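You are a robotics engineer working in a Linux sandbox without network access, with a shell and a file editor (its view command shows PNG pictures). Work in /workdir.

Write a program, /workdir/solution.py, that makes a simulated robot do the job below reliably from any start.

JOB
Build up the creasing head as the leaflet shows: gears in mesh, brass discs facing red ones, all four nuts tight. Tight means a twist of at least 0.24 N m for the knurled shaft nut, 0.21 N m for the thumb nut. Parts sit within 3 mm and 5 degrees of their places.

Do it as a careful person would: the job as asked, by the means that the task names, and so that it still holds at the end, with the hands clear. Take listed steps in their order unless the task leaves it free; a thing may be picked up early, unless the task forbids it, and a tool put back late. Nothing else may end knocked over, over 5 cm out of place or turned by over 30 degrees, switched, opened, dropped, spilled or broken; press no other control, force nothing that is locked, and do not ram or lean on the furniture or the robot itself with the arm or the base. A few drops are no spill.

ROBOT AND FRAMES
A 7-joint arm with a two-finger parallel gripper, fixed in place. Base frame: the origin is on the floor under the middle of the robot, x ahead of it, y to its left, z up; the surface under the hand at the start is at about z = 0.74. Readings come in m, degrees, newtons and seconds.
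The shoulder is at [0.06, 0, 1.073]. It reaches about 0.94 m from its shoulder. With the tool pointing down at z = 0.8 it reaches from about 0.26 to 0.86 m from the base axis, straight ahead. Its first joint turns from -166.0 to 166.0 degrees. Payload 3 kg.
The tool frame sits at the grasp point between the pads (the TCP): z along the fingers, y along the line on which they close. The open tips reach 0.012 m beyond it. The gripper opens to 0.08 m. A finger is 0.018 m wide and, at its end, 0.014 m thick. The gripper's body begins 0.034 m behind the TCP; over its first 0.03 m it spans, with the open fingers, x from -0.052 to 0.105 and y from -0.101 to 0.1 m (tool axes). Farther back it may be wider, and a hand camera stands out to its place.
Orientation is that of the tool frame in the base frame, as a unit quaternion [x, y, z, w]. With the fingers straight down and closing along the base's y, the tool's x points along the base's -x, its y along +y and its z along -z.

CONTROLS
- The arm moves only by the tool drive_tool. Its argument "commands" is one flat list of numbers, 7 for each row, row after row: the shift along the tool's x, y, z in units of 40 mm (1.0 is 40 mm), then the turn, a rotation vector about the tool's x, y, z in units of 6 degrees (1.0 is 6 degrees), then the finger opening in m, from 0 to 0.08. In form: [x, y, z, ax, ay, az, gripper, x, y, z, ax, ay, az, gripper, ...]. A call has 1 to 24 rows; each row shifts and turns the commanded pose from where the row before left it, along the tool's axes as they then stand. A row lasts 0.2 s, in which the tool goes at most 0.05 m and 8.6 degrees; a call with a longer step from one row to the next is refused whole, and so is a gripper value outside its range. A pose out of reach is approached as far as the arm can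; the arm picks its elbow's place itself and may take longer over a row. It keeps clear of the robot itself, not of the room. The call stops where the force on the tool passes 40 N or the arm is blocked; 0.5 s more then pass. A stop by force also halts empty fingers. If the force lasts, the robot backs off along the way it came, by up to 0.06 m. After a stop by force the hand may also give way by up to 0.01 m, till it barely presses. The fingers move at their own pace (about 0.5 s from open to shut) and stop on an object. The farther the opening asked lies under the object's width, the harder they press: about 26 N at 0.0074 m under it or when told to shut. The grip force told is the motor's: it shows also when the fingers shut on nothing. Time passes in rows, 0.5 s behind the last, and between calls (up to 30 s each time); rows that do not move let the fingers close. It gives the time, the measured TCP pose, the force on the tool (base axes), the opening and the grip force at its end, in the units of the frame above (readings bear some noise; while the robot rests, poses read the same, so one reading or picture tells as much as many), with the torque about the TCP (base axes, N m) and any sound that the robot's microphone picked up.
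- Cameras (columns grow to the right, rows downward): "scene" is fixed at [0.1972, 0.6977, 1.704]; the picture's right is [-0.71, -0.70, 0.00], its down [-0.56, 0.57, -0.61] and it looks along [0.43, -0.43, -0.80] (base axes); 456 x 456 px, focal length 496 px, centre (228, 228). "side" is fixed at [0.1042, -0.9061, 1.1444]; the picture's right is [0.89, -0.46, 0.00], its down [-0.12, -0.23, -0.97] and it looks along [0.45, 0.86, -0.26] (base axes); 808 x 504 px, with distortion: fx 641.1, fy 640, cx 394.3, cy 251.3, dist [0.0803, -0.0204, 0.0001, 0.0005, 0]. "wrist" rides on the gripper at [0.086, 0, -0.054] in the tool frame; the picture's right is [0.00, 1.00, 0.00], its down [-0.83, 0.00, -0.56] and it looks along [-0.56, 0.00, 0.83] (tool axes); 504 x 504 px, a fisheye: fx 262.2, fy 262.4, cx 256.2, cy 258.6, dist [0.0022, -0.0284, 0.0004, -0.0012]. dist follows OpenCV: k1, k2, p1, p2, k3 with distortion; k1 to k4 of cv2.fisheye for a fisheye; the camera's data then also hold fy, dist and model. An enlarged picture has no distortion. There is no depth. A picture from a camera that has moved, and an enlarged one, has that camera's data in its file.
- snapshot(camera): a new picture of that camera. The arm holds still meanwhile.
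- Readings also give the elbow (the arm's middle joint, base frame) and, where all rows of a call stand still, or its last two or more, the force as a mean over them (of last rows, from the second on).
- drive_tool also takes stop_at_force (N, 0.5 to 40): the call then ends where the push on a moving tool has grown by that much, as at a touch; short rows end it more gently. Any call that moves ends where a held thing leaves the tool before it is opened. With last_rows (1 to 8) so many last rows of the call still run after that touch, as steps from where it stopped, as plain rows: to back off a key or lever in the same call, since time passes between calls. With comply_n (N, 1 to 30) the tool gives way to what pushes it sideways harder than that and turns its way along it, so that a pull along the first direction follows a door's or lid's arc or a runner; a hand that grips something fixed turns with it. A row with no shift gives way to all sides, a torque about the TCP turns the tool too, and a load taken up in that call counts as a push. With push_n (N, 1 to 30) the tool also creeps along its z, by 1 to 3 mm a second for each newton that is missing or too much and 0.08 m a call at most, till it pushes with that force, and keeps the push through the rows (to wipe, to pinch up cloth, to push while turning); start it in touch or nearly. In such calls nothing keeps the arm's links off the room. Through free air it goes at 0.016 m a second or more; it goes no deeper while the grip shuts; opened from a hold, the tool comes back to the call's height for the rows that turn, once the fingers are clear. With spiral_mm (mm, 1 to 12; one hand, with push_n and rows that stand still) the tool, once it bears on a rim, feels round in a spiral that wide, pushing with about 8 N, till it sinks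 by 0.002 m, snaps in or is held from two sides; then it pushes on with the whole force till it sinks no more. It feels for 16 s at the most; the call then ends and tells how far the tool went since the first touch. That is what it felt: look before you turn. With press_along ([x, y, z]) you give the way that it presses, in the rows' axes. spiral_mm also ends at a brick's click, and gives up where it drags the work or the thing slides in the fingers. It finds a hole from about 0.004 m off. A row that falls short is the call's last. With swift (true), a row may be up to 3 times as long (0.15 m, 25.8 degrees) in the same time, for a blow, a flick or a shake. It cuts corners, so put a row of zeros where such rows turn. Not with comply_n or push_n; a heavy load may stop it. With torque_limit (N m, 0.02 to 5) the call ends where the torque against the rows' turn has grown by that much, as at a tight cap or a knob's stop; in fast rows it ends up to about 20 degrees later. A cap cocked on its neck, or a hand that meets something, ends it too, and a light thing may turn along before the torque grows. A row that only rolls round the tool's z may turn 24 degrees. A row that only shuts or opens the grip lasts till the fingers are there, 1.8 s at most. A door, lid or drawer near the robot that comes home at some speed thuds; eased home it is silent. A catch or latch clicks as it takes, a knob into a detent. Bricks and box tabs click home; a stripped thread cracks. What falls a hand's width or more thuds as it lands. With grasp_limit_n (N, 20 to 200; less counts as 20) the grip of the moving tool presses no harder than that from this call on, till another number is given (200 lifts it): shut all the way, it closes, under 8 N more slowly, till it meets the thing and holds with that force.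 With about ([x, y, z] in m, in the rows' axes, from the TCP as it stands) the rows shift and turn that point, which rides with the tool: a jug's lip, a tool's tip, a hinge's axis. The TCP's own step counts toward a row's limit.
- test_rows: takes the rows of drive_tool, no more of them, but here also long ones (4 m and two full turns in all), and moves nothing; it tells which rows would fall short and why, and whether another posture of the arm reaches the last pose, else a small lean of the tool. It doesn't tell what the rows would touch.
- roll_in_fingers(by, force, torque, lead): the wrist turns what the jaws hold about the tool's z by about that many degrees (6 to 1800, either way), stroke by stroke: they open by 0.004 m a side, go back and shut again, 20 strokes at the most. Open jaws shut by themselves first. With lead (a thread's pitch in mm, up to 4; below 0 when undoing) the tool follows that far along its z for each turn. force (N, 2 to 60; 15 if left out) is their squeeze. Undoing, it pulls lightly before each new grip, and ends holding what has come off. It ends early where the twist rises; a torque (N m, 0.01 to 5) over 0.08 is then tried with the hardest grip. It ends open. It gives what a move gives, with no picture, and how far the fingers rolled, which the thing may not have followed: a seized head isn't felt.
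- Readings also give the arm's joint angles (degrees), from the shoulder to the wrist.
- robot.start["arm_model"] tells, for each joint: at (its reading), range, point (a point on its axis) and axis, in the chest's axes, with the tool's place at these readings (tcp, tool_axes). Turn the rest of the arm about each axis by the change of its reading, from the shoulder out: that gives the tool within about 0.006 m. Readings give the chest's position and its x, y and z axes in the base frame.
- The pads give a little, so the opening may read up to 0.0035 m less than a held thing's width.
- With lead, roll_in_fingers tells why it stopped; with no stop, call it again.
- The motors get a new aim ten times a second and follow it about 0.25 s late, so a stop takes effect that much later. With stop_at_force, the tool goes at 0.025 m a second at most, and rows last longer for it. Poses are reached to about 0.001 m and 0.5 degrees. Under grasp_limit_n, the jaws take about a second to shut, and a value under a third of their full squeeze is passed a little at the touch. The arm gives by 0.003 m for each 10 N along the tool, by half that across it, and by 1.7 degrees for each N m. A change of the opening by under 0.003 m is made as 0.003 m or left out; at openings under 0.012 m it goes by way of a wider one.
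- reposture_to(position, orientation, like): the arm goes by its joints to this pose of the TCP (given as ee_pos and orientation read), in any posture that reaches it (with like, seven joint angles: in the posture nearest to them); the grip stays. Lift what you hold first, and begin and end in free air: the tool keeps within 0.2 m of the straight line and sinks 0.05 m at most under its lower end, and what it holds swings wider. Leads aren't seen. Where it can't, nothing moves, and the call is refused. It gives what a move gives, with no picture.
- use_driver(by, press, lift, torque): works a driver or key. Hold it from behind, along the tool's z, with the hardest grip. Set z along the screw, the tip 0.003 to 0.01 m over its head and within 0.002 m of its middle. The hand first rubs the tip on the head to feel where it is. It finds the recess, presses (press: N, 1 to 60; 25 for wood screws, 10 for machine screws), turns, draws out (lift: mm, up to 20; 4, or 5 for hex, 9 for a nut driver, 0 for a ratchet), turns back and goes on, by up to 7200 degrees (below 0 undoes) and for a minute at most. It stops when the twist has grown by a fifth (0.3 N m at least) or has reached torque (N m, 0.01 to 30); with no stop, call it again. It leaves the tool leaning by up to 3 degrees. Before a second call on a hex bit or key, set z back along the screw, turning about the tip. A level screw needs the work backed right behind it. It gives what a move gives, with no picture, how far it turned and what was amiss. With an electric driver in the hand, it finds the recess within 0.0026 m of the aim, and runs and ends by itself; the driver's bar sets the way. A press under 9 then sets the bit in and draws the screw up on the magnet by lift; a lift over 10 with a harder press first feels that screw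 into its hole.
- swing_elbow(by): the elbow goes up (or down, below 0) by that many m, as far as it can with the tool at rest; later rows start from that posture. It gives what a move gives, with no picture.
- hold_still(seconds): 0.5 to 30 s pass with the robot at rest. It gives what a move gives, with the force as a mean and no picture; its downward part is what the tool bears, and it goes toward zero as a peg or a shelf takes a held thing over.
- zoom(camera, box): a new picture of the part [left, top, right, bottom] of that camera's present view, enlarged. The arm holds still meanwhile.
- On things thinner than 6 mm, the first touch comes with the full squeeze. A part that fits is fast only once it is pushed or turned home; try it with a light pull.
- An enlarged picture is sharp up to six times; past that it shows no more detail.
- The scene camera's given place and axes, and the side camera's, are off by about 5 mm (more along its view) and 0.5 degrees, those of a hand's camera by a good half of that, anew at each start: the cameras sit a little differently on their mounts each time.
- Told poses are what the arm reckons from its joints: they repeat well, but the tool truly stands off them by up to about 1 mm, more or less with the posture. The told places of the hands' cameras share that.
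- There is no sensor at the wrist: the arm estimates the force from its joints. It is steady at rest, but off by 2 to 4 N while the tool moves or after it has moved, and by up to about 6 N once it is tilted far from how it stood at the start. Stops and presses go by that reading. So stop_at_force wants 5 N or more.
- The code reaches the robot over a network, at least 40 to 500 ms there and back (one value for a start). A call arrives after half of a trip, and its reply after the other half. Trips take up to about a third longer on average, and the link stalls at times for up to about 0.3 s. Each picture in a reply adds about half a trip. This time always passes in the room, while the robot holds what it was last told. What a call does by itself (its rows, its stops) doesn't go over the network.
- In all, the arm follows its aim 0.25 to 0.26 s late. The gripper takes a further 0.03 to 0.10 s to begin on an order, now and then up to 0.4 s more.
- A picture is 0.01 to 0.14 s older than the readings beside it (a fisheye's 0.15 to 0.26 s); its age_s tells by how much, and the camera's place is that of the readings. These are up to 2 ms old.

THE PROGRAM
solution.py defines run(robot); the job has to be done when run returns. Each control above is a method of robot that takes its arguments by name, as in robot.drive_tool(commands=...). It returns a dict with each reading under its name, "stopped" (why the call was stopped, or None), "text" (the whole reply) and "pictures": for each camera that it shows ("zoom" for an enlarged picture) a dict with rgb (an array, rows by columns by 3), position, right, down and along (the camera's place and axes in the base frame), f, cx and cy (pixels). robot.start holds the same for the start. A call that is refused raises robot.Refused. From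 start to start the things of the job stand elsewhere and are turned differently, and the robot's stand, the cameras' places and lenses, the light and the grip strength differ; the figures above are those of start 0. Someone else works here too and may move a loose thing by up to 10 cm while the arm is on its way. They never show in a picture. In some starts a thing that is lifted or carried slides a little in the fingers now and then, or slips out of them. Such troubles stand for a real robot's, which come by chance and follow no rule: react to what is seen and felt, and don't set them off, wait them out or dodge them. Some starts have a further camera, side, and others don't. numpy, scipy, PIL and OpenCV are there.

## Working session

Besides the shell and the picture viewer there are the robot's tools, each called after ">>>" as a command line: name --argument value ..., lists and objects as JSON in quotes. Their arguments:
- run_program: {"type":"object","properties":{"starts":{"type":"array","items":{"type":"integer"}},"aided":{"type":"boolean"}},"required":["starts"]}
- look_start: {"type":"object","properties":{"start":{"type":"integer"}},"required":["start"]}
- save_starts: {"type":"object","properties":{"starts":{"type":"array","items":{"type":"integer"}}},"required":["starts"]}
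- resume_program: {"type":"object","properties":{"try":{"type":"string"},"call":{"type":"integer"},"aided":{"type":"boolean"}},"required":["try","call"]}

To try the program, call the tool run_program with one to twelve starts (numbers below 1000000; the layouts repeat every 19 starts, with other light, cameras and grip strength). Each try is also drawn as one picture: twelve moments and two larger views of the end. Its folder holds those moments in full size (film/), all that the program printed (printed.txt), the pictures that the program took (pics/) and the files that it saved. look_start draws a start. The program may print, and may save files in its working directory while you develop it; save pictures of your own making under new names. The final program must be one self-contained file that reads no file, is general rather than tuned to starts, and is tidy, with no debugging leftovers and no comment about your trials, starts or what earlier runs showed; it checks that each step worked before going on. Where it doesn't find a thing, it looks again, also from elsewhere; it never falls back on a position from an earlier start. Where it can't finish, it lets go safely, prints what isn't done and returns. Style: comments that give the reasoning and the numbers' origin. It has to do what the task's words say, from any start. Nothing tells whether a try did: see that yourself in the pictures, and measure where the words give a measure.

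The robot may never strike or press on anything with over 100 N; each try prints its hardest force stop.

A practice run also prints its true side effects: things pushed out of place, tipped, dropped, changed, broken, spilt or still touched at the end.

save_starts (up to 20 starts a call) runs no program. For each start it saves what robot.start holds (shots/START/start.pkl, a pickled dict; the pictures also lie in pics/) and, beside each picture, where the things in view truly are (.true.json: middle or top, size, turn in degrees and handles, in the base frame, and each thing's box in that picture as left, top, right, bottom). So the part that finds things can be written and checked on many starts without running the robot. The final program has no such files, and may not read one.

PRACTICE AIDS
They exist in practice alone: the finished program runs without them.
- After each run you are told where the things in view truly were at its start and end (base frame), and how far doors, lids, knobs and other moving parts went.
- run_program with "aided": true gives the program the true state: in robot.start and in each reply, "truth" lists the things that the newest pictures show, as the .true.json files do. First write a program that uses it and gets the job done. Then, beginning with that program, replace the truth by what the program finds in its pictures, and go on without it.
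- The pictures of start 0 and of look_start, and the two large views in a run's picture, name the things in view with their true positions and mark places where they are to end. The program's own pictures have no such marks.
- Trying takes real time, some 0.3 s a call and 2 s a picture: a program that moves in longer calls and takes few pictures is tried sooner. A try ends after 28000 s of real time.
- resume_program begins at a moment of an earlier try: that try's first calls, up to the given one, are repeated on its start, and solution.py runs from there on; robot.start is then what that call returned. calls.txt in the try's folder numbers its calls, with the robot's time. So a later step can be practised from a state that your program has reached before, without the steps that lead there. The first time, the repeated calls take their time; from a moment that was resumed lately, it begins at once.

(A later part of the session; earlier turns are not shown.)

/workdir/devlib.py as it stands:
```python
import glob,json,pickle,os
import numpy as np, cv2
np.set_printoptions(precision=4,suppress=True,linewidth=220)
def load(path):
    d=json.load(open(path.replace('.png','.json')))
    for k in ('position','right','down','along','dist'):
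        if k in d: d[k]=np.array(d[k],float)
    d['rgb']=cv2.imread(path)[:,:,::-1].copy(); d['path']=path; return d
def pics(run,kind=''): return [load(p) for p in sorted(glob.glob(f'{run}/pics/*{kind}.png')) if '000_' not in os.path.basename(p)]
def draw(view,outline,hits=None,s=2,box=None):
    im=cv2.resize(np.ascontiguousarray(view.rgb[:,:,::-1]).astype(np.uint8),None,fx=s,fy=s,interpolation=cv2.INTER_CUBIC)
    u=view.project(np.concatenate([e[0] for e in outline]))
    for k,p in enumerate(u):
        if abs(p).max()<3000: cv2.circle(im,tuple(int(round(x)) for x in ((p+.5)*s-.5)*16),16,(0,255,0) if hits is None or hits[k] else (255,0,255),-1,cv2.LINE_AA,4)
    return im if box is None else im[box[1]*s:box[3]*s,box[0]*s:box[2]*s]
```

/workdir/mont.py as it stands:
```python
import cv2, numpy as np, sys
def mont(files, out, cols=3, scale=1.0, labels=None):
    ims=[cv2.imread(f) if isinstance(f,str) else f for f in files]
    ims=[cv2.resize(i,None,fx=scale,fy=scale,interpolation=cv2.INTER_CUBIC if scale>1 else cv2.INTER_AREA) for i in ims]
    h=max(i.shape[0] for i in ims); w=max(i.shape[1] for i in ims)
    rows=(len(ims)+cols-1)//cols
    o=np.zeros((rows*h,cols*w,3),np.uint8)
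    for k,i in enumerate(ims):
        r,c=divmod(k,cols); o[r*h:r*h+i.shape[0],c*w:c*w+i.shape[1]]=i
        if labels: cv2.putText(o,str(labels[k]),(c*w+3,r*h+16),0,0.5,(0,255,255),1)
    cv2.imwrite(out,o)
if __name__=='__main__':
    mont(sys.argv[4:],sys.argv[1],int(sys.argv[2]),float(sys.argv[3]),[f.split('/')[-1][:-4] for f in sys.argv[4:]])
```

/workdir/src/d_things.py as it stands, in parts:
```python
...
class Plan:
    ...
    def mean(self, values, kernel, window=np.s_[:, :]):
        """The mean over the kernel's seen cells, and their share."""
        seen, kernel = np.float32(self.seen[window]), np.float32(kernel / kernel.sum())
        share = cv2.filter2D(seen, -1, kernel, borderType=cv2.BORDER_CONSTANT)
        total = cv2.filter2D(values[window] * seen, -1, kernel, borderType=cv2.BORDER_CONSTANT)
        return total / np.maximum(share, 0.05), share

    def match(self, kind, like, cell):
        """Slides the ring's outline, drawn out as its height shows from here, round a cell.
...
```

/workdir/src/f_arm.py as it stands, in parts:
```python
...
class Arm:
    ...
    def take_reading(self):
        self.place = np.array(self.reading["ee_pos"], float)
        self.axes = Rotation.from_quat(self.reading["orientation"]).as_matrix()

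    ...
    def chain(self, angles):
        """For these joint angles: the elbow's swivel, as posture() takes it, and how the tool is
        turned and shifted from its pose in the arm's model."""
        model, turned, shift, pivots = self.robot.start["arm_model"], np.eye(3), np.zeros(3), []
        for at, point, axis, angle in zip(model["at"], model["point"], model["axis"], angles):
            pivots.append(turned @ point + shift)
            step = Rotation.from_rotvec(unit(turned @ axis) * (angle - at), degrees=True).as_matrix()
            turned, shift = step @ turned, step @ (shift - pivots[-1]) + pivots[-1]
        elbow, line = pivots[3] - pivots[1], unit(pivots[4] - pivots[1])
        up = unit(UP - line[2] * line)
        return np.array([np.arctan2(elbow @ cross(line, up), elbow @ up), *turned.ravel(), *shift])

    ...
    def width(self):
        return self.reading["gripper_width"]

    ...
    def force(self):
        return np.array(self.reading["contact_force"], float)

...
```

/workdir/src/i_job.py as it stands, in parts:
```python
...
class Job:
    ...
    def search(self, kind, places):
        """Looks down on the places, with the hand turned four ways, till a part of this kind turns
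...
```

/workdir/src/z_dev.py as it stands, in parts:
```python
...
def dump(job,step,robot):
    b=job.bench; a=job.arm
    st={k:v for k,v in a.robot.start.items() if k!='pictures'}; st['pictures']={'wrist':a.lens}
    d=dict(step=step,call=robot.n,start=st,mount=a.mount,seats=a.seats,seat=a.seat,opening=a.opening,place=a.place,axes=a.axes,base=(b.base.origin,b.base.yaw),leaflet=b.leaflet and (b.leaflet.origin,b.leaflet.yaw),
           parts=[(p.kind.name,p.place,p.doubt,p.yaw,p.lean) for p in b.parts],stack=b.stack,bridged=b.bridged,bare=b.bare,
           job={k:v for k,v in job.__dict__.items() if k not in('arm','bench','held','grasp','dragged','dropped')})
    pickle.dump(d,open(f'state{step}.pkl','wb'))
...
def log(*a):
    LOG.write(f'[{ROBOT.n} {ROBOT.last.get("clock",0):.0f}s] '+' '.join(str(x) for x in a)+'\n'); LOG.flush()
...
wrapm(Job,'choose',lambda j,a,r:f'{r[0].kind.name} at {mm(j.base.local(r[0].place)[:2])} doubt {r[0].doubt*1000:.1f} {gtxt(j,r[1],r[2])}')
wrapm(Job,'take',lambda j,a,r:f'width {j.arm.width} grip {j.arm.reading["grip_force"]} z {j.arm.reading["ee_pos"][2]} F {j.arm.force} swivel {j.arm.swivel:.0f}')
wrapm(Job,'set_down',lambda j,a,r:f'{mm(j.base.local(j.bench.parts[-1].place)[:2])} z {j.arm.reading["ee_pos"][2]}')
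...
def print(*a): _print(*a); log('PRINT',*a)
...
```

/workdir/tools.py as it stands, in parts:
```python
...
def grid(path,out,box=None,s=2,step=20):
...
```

View /workdir/v/a.png

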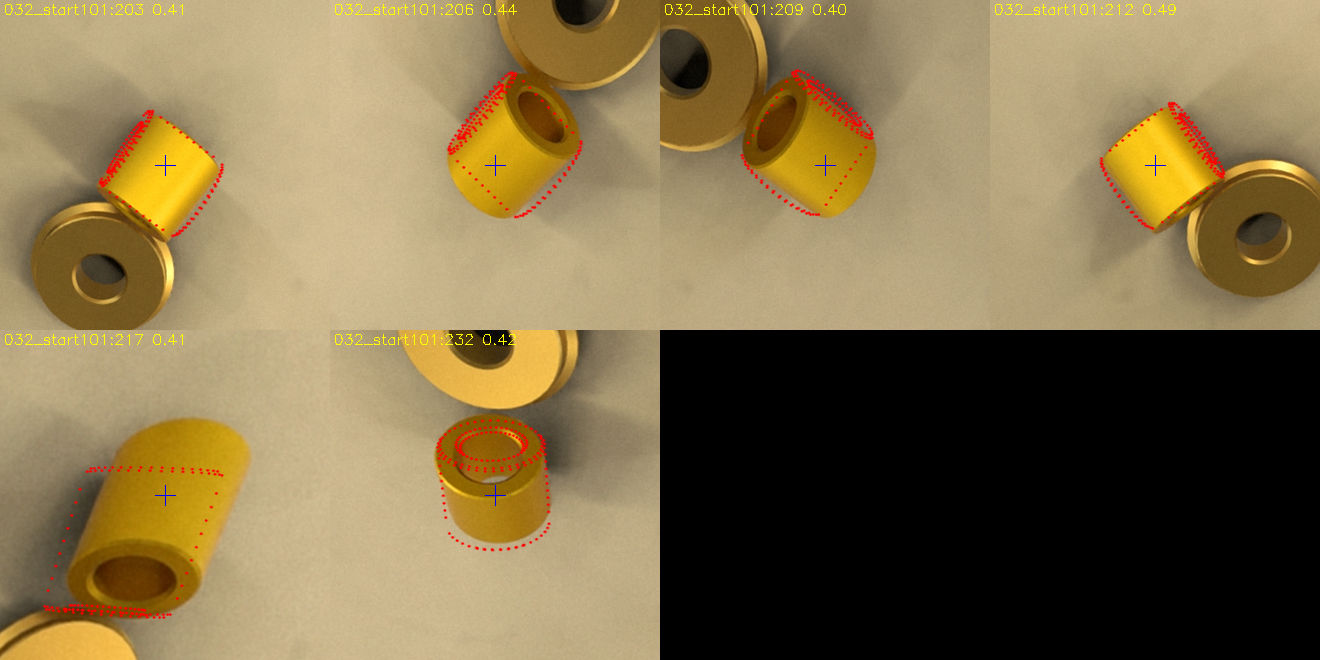

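```bash
cd /workdir && cat tw.py t_fal.py lib.py; python3 tw.py 032_start104; tail -12 runs/032_start104/log.txt | cut -c1-200
```

```text
from lib import *
import re
for run in sys.argv[1:]:
    T={n:(name,kw,rec) for n,name,kw,rec,last in pickle.load(open(f'runs/{run}/trace.pkl','rb'))}
    L=open(f'runs/{run}/log.txt').read().splitlines()
    for a,b in zip(L,L[1:]):
        if '] run_down' in a and '] tighten' in b:
            i,j=(int(re.match(r'\[(\d+)',x)[1]) for x in (a,b))
            print(run,b.split()[3],'last stroke',T[i-1][2]['torque'][2],(T[i-1][2]['stopped'] or '')[:0],'|',' '.join(f"{T[k][2]['torque'][2]:.2f}"+('' if abs(T[k][1]['commands'][5]-0.5)<0.01 else 'o' if T[k][1]['commands'][6] else 'c') for k in range(i+1,j+1)))
from lib import *
for p in sorted(glob.glob(f'runs/{sys.argv[1]}*/fits/*zfallen.pkl')):
    d=getfit(p); v=d['view']; st=state(os.path.dirname(p)+'/../state1.pkl'); kind=d['K']
    hides=lambda q: st.hides(v.eye,q,False)|hand_hides(v.eye,q,*d['tool'])
    st.parts=[q for q in st.parts if q.kind is BAR]; points=st.obstacles()
    def may_rest(centre, raised, leaning):
        if np.all(np.abs(st.base.local(centre))[:2] < PLATE_HALF - 4 * MM): return raised
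        return not (raised or leaning) or np.hypot(*(points - centre).T[:2]).min() < kind.radius + 8 * MM
    pt,sh=locate_fallen(v,kind,d['middle'],d['table'],hides,may_rest,np.zeros(3))
    print(p[14:-12].replace('/fits/',':'),kind.name.split()[-2],f"{d['share']:.2f} -> {sh:.2f} {(st.base.local(pt.place)*1000).round(0)} l{pt.lean:.0f}",flush=True)
from devlib import *; from mont import mont
import sys
for f in sorted(glob.glob('/workdir/src/[a-i]_*.py')): exec(open(f).read())
cal=pickle.load(open('/workdir/cal.pkl','rb'))
KINDS={k.name:k for k in RINGS+(BAR,)}
MP=np.array([0.0862,0,-0.0541]); MA=Rotation.from_matrix([[0,1,0],[-0.8268,0,-0.5626],[-0.5626,0,0.8268]]).as_matrix()
def tool(v):
    axes=v.told_axes.T@MA; return v.told_eye-axes@MP,axes
def show(v,kind,s,sc=1):
    o=[(s.place+e[0]@s.axes.T,) for e in outline_of(kind,(v.eye-s.place)@s.axes)]
    return draw(v,o,None,sc)
def getfit(path):
    d=pickle.load(open(path,'rb')); v=View(d['picture']); v.eye=d['eye']; v.axes=d['axes']; d['view']=v; d['K']=KINDS[d['kind']]
    if 'off' in d:
        off=d['off']; d['guess']=d['place']; d['place'],d['paxes']=d['place']+d['paxes']@off[:3],d['paxes']@Rotation.from_euler('YZ',off[3:],degrees=True).as_matrix()
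    d['s']=Sighting(d['place'],d['paxes'],None,None,d['share']); d['path']=path
    return d
def crop(d,s=None,size=400,overlay=True,gain=1.0):
    v=d['view']; s=s or d['s']; k=d['K']; P=np.concatenate([s.place+e[0]@s.axes.T for e in outline_of(k,(v.eye-s.place)@s.axes)])
    u=v.project(P); u=u[u[:,0]>-1e3]; c=(u.min(0)+u.max(0))/2; h=np.ptp(u,axis=0).max()*0.62; f=size/2/h
    M=np.array([[f,0,size/2-f*c[0]],[0,f,size/2-f*c[1]]]); im=cv2.warpAffine(np.clip(v.rgb[:,:,::-1]*gain,0,255).astype(np.uint8),M,(size,size),flags=cv2.INTER_CUBIC)
    if overlay:
        for p in u: cv2.circle(im,tuple(int(x) for x in (M@[*p,1])*16),16,(0,255,0),-1,cv2.LINE_AA,4)
    cv2.putText(im,f"{os.path.basename(d['path'])[:-4]} {s.share:.2f}",(3,14),0,0.45,(0,255,255),1)
    return im
def state(path):
    d=pickle.load(open(path,'rb')); b=Bench(Base(*d['base']),np.array([.06,0,1.073])); b.leaflet=d['leaflet'] and Frame(*d['leaflet']); b.parts=[Part(KINDS[n],*r) for n,*r in d['parts']]
    b.stack=d['stack']; b.bridged=d['bridged']; b.bare=d['bare']; return b
032_start104 0.48 last stroke -0.06  | -0.03o -0.04o -0.13 -0.04c 0.23 0.30 0.21 0.25 0.21 0.18 0.05 0.05 0.07 -0.04 0.25 0.46 0.45 0.34 0.15 0.25 0.13 0.05 0.05 0.16 -0.20 0.05 0.39 0.29 0.34 0.30 0.11 0.01 -0.03 -0.11 -0.16o 0.01 -0.01
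032_start104 0.42 last stroke 0.14  | -0.05o -0.02o -0.07 0.07c 0.24 0.32 0.33 0.28 0.26 0.18 0.02 -0.01 0.29 0.47 0.29 0.24 0.18 0.17 -0.08 -0.21 -0.25 -0.23 -0.22 -0.01 0.17 0.26 0.14 0.18 0.22 0.05 0.11 -0.01 -0.13 -0.13 -0.08o -0.12 -0.08
032_start104 0.60 last stroke -0.12  | 0.00o -0.07o -0.22 -0.22c 0.25 0.25 0.42 0.49 0.49 0.30 0.33 0.07 -0.03 0.02 -0.06 0.14 -0.07 0.19 0.36 0.31 0.00 0.21 0.04 0.03 0.07 -0.08 -0.18 0.16 0.44 0.56 0.22 0.28 0.35 0.17 -0.09o -0.05 -0.24
032_start104 0.23 last stroke -0.12  | -0.09o -0.04o -0.06 -0.09c -0.10 -0.12 -0.03 0.06 0.06 0.16 0.12 0.18 0.26 0.13 0.07 -0.02 -0.11 -0.01 0.00 -0.05 -0.17 -0.14 -0.01 -0.04 -0.04 -0.11 0.02 0.02 0.03 0.07 -0.11 -0.06 -0.07 -0.04 -0.07o -0.02 -0.01
[799 1486s] set_down [-145.0, 260.0] z 0.7554
[799 1486s] choose thumb nut at [-145.0, 260.0] doubt 8.0 yaw 90 tilt 0 op 44 lift 0 aside 0 swing 0 room 5.0
[803 1493s]    hover thumb nut share 0.74 [-0.0, -0.5, -0.0] [0.0, -0.0]
[806 1500s] take width 0.0265 grip 31.9 z 0.7533 F [ 1.4 -3.2  0.2] swivel 6
[806 1500s] get_at thumb nut yaw 90 tilt 0 op 44 lift 0 aside 0 swing 0 room 5.0
[809 1506s]    inspect thumb nut share 0.68 [0.1, 0.7, 0.8] [0.3, -0.0]
[819 1527s] let_go z 0.931 yaw -57.5
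[819 1527s] start_nut underside 0.1779
[819 1527s] == 24 tighten the thumb nut by the yellow label
[854 1600s] run_down z 0.9269 yaw -55 underside 0.1721
[891 1644s] tighten 0.23 yaw 82
[894 1649s]    behold thumb nut share 0.77 [0.1, 0.0, 0.5] [0.0, 0.0]
```

```bash
cd /workdir && cat > nuts.py <<'EOF'
import sys,re,glob
for run in sys.argv[1:]:
  for d in sorted(glob.glob(f'/workdir/runs/{run}*')):
    try: L=open(d+'/log.txt').read().splitlines()
    except FileNotFoundError: continue
    out=[]
    for i,l in enumerate(L):
        if '] start_nut' in l: out.append('| S'+l.split()[-1][3:])
        if '] run_down' in l: out.append('R'+l.split()[-1][3:]+' y'+l.split()[-3])
        if '] tighten' in l:
            m=re.search(r'share ([\d.]+) \[(.*?)\]',L[i+1]); out.append('T'+l.split()[3]+' z'+(m[2].split(',')[2].strip() if m else '?'))
    if out: print(d.split('/')[-1],*out)
EOF
python3 nuts.py 02 03; python3 tw.py 032_start108 032_start111 032_start95 032_start96 | cut -d' ' -f2,5-
```

```text
020_start1 | S196 R y0.9262 T0.30 z0.3
020_start3 | S192 R y0.9271 T0.38 z0.3
024_start10 | S415 R318 y40 T0.41 z0.3 | S415 R318 y40 T0.51 z-0.0 | S757 R691 y-90 T0.45 z-0.0 | S757 R691 y-75 T0.30 z-0.0
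024_start18 | S415 R318 y-5 T0.37 z0.0 | S415 R391 y16 T0.00 z7.5 R338 y73 T0.44 z0.1 | S757 R691 y-138 T0.40 z0.2 | S757 R691 y-123 T0.55 z0.3
024_start7 | S441 R339 y52 T0.42 z-0.2 | S444 R342 y41 T0.36 z0.0 | S757 R691 y-78 T0.43 z-0.3 | S757 R691 y-61 T0.00 z-0.1 R690 y-61 T0.42 z-0.2
030_start100 | S443 R336 y125 T0.56 z-0.1 | S441 R339 y58 T0.57 z-0.3 | S774 R717 y112 T0.15 z1.0 R702 y39 T0.53 z-0.5 | S773 R699 y126 T0.44 z-0.5
030_start112 | S442 R340 y61 T0.34 z-0.1 | S434 R332 y43 T0.29 z-0.2 | S777 R703 y85 T0.40 z-0.3 | S770 R712 y-79 T0.05 z0.5 R705 y-47 T0.37 z-0.2
031_start116 | S440
032_start104 | S445 R339 y111 T0.48 z0.2 | S448 R346 y44 T0.42 z0.1 | S778 R704 y133 T0.60 z0.2 | S779 R721 y-55 T0.23 z0.5
032_start108 | S441 R339 y48 T0.60 z0.0 | S444 R342 y65 T0.59 z-0.2 | S774 R700 y110 T0.69 z-0.4 | S778 R704 y27 T0.58 z-0.5
032_start111 | S439 R337 y67 T0.36 z-0.1 | S442 R345 y47 T0.42 z-0.5 | S786 R712 y140 T0.48 z0.4 | S779 R705 y165 T0.53 z0.3
032_start95 | S443 R341 y46 T0.56 z0.1 | S443 R341 y77 T0.54 z-0.2 | S780 R705 y128 T0.66 z-0.1 | S776 R702 y156 T0.55 z0.1
032_start96 | S441 R339 y56 T0.31 z0.1 | S439 R332 y110 T0.37 z-0.0 | S770 R695 y111 T0.42 z-0.0 | S773 R699 y134 T0.42 z-0.1
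0.60 0.05  | 0.17o 0.17o 0.18 0.29c 0.73 0.77 0.69 0.61 0.48 0.44 0.30 0.34 0.16 0.38 0.59 0.76 0.71 0.58 0.72 0.74 0.54 0.41 0.34 0.31 0.30 0.49 0.69 0.83 0.83 0.65 0.62 0.54 0.47 0.35 0.05o 0.11 0.13
0.59 -0.02  | 0.09o 0.13o 0.08 0.20c 0.35 0.25 0.21 0.20 0.24 0.45 0.43 0.44 0.48 0.65 0.64 0.68 0.60 0.62 0.58 0.63 0.41 0.28 0.29 0.25 0.67 0.82 0.63 0.69 0.60 0.49 0.44 0.36 0.30 0.18 0.05o 0.18 0.17
0.69 0.05  | 0.12o 0.25o 0.09 0.26c 0.77 0.80 0.89 0.77 0.54 0.49 0.38 0.41 0.23 0.19 0.35 0.47 0.72 0.68 0.63 0.58 0.49 0.45 0.31 0.23 0.37 0.45 0.57 0.54 0.53 0.42 0.29 0.18 0.25 0.12 0.04o 0.14 0.15
0.58 0.07  | 0.03o 0.09o 0.08 0.07c 0.34 0.35 0.38 0.46 0.55 0.59 0.59 0.51 0.65 0.59 0.61 0.72 0.69 0.65 0.49 0.56 0.41 0.23 0.20 0.44 0.50 0.52 0.54 0.40 0.30 0.30 0.29 0.35 0.17 0.30 0.14o 0.09 0.11
0.36 -0.13  | -0.11o -0.09o -0.12 -0.16c -0.01 -0.11 0.09 0.16 0.25 0.25 0.24 0.33 0.40 0.28 0.26 0.25 0.12 0.25 0.12 0.14 -0.03 -0.07 -0.03 0.33 0.37 0.39 0.35 0.18 0.36 0.35 0.21 0.14 0.04 0.05 0.06o 0.12 0.10
0.42 -0.02  | -0.10o -0.13o -0.08 -0.13c -0.07 -0.06 -0.12 0.02 0.10 0.05 0.08 0.10 0.12 0.12 0.16 0.16 0.21 0.19 0.19 0.15 0.06 0.09 0.20 0.23 0.22 0.20 0.35 0.42 0.41 0.51 0.44 0.54 0.55 0.50 -0.05o -0.09 -0.12
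0.48 -0.12  | -0.07o -0.08o -0.04 0.00c 0.29 0.37 0.41 0.46 0.55 0.51 0.37 0.34 0.08 0.01 0.17 0.00 0.09 0.32 0.53 0.50 0.39 0.28 0.26 0.29 0.19 0.02 0.10 0.34 0.46 0.49 0.38 0.33 0.39 0.25 0.06o 0.08 0.10
0.53 -0.08  | -0.01o 0.03o 0.05 0.08c 0.14 0.22 0.34 0.35 0.37 0.41 0.44 0.42 0.27 0.45 0.47 0.19 0.18 0.07 -0.02 0.23 0.49 0.54 0.58 0.47 0.39 0.32 0.29 0.32 0.28 0.19 0.21 0.38 0.56 0.49 -0.01o -0.04 -0.02
0.56 -0.02  | -0.01o 0.12o -0.05 0.00c 0.35 0.57 0.53 0.55 0.32 0.39 0.16 0.21 -0.07 0.23 -0.01 0.45 0.70 0.60 0.52 0.59 0.35 0.40 0.26 0.19 0.17 -0.01 0.30 0.62 0.61 0.48 0.42 0.48 0.41 0.29 0.04o 0.01 0.12
0.54 -0.08  | 0.07o -0.04o 0.10 0.17c 0.34 0.18 0.28 0.45 0.27 0.59 0.73 0.46 0.54 0.36 0.26 0.23 0.24 0.24 0.19 -0.01 0.28 0.51 0.51 0.39 0.36 0.38 0.31 0.19 0.17 0.14 -0.02 0.47 0.55 0.58 0.03o 0.06 0.12
0.66 -0.24  | -0.11o -0.07o -0.02 -0.24c 0.44 0.57 0.56 0.73 0.34 0.45 0.45 0.19 0.39 0.17 0.03 0.05 0.34 0.61 0.46 0.47 0.37 0.33 0.10 0.30 0.05 0.14 0.40 0.47 0.48 0.31 0.40 0.22 0.26 0.19 -0.04o 0.03 -0.12
0.55 0.02  | -0.01o -0.03o 0.01 0.15c 0.31 0.33 0.27 0.17 0.35 0.32 0.34 0.47 0.44 0.62 0.27 0.38 0.26 0.26 0.14 0.11 0.11 0.03 0.53 0.51 0.47 0.40 0.22 0.35 0.10 0.14 0.29 0.13 0.35 0.41 -0.07o -0.03 -0.08
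0.31 0.02  | 0.00o 0.05o -0.06 -0.16c 0.09 0.07 0.08 -0.01 -0.01 0.28 0.32 0.19 0.21 0.09 0.27 0.16 0.16 0.05 0.05 -0.06 0.14 0.13 0.22 0.15 0.22 0.16 0.09 0.22 -0.01 -0.10 -0.14 0.29 0.18 0.14 -0.14o -0.03 -0.06
0.37 -0.11  | 0.01o -0.06o -0.03 0.17c 0.40 0.34 0.25 0.22 0.08 0.12 0.12 0.02 -0.14 0.35 0.27 0.29 0.26 0.28 0.19 0.24 0.01 -0.03 -0.11 -0.01 0.23 0.45 0.33 0.17 0.10 0.12 0.13 -0.06 -0.08 -0.06 -0.09o 0.04 -0.03
0.42 -0.04  | -0.03o 0.00o -0.08 -0.12c 0.08 0.11 0.10 0.39 0.29 0.53 0.35 0.29 0.33 0.15 -0.02 0.14 0.16 -0.03 0.00 0.21 0.19 0.25 0.19 0.07 0.20 0.08 0.21 0.14 -0.04 0.26 0.13 0.30 0.24 0.22 -0.01o 0.03 -0.02
0.42 0.03  | 0.05o 0.02o -0.02 -0.08c 0.21 0.17 0.38 0.44 0.33 0.28 0.31 0.28 0.34 0.11 0.17 0.08 0.05 0.28 0.34 0.22 0.35 0.22 0.09 0.11 0.24 0.19 0.01 0.17 0.33 0.26 0.28 0.21 0.14 0.22 0.02o -0.08 -0.14
```

```bash
cd /workdir && cat > tw2.py <<'EOF'
import sys,re,glob,pickle,numpy as np
import matplotlib; matplotlib.use('Agg'); import matplotlib.pyplot as plt
from scipy.spatial.transform import Rotation
S=[]
for pre in sys.argv[1:]:
  for d in sorted(glob.glob(f'/workdir/runs/{pre}*')):
    try: T={n:(name,kw,rec) for n,name,kw,rec,last in pickle.load(open(d+'/trace.pkl','rb'))}
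    except FileNotFoundError: continue
    L=open(d+'/log.txt').read().splitlines()
    for a,b in zip(L,L[1:]):
        if '] run_down' in a and '] tighten' in b:
            i,j=(int(re.match(r'\[(\d+)',x)[1]) for x in (a,b))
            R=[T[k][2] for k in range(i+1,j+1)]
            S.append((d.split('/')[-1][:3]+d.split('start')[-1].rjust(4)+' '+b.split()[3],np.array([r['torque'][2] for r in R]),np.array([r['gripper_width'] for r in R]),np.array([r['joint angles'] for r in R]),np.array([r['grip_force'] for r in R]),np.array([r['orientation'] for r in R]),np.array([r['contact_force'] for r in R]),np.array([r['ee_pos'] for r in R])))
pickle.dump(S,open('tw.pkl','wb')); print(len(S))
n=len(S); c=6; r=(n+c-1)//c
f,ax=plt.subplots(r,c,figsize=(18,2.0*r)); ax=ax.ravel()
for a,(name,t,w,j,g,o,F,P) in zip(ax,S):
    a.plot(t-np.mean([*t[1:3],*t[-3:]]),'b'); m=w<w.min()+0.004; a.plot(np.flatnonzero(m),(w[m]-w[m].min())*500,'r')
    j7=j[:,6]; k=np.flatnonzero(m); e=j7[k]-j7[k[0]]-np.sign(j7[k[-1]]-j7[k[0]])*3*np.arange(len(k)); a.plot(k,-e*np.sign(j7[k[-1]]-j7[k[0]])/1.7,'g')
    a.set_title(name,fontsize=9); a.set_ylim(-0.3,0.9); a.grid(); a.tick_params(labelsize=6)
plt.tight_layout(); plt.savefig('v/a.png',dpi=85)
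EOF
python3 tw2.py 024_start7 024_start18 030 032
```

```text
Traceback (most recent call last):
  File "/workdir/tw2.py", line 2, in <module>
    import matplotlib; matplotlib.use('Agg'); import matplotlib.pyplot as plt
    ^^^^^^^^^^^^^^^^^
ModuleNotFoundError: No module named 'matplotlib'
```

View /workdir/v/a.png

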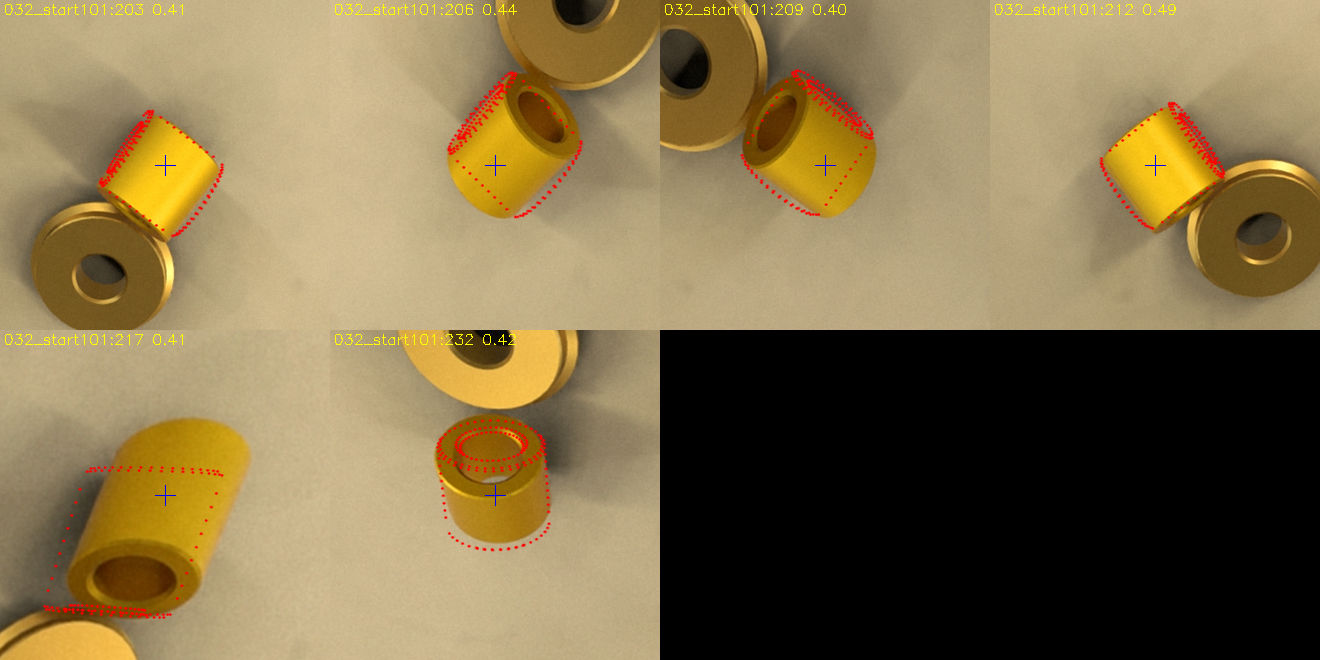

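```bash
cd /workdir && cat > tw2.py <<'EOF'
import sys,re,glob,pickle,numpy as np,cv2
from mont import mont
S=[]
for pre in sys.argv[1:]:
  for d in sorted(glob.glob(f'/workdir/runs/{pre}*')):
    try: T={n:(name,kw,rec) for n,name,kw,rec,last in pickle.load(open(d+'/trace.pkl','rb'))}
    except FileNotFoundError: continue
    L=open(d+'/log.txt').read().splitlines()
    for a,b in zip(L,L[1:]):
        if '] run_down' in a and '] tighten' in b:
            i,j=(int(re.match(r'\[(\d+)',x)[1]) for x in (a,b))
            R=[T[k][2] for k in range(i+1,j+1)]
            S.append((d.split('/')[-1][:3]+d.split('start')[-1].rjust(4)+' '+b.split()[3],np.array([r['torque'][2] for r in R]),np.array([r['gripper_width'] for r in R]),np.array([r['joint angles'] for r in R]),np.array([r['grip_force'] for r in R]),np.array([r['orientation'] for r in R]),np.array([r['contact_force'] for r in R]),np.array([r['ee_pos'] for r in R])))
pickle.dump(S,open('tw.pkl','wb')); print(len(S))
ims=[]
for name,t,w,j,g,o,F,P in S:
    im=np.full((150,230,3),255,np.uint8)
    def pl(x,y,c): cv2.polylines(im,[np.int32(np.c_[5+np.array(x)*6,112-np.array(y)*125]*16)],False,c,1,cv2.LINE_AA,4)
    for y in (0,0.25,0.5): pl([0,37],[y,y],(200,200,200))
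    pl(np.arange(len(t)),t-np.mean([*t[1:3],*t[-3:]]),(255,0,0)); k=np.flatnonzero(w<w.min()+0.004); pl(k,(w[k]-w[k].min())*500,(0,0,255))
    j7=j[:,6]; s=np.sign(j7[k[-1]]-j7[k[0]]); e=(j7[k]-j7[k[0]])*s-3*np.arange(len(k)); pl(k,-e/1.7,(0,150,0))
    cv2.putText(im,name,(3,12),0,0.45,(0,0,0),1); ims.append(im)
mont(ims,'v/a.png',6)
EOF
python3 tw2.py 024_start7 024_start18 030 032
```

```text
40
```

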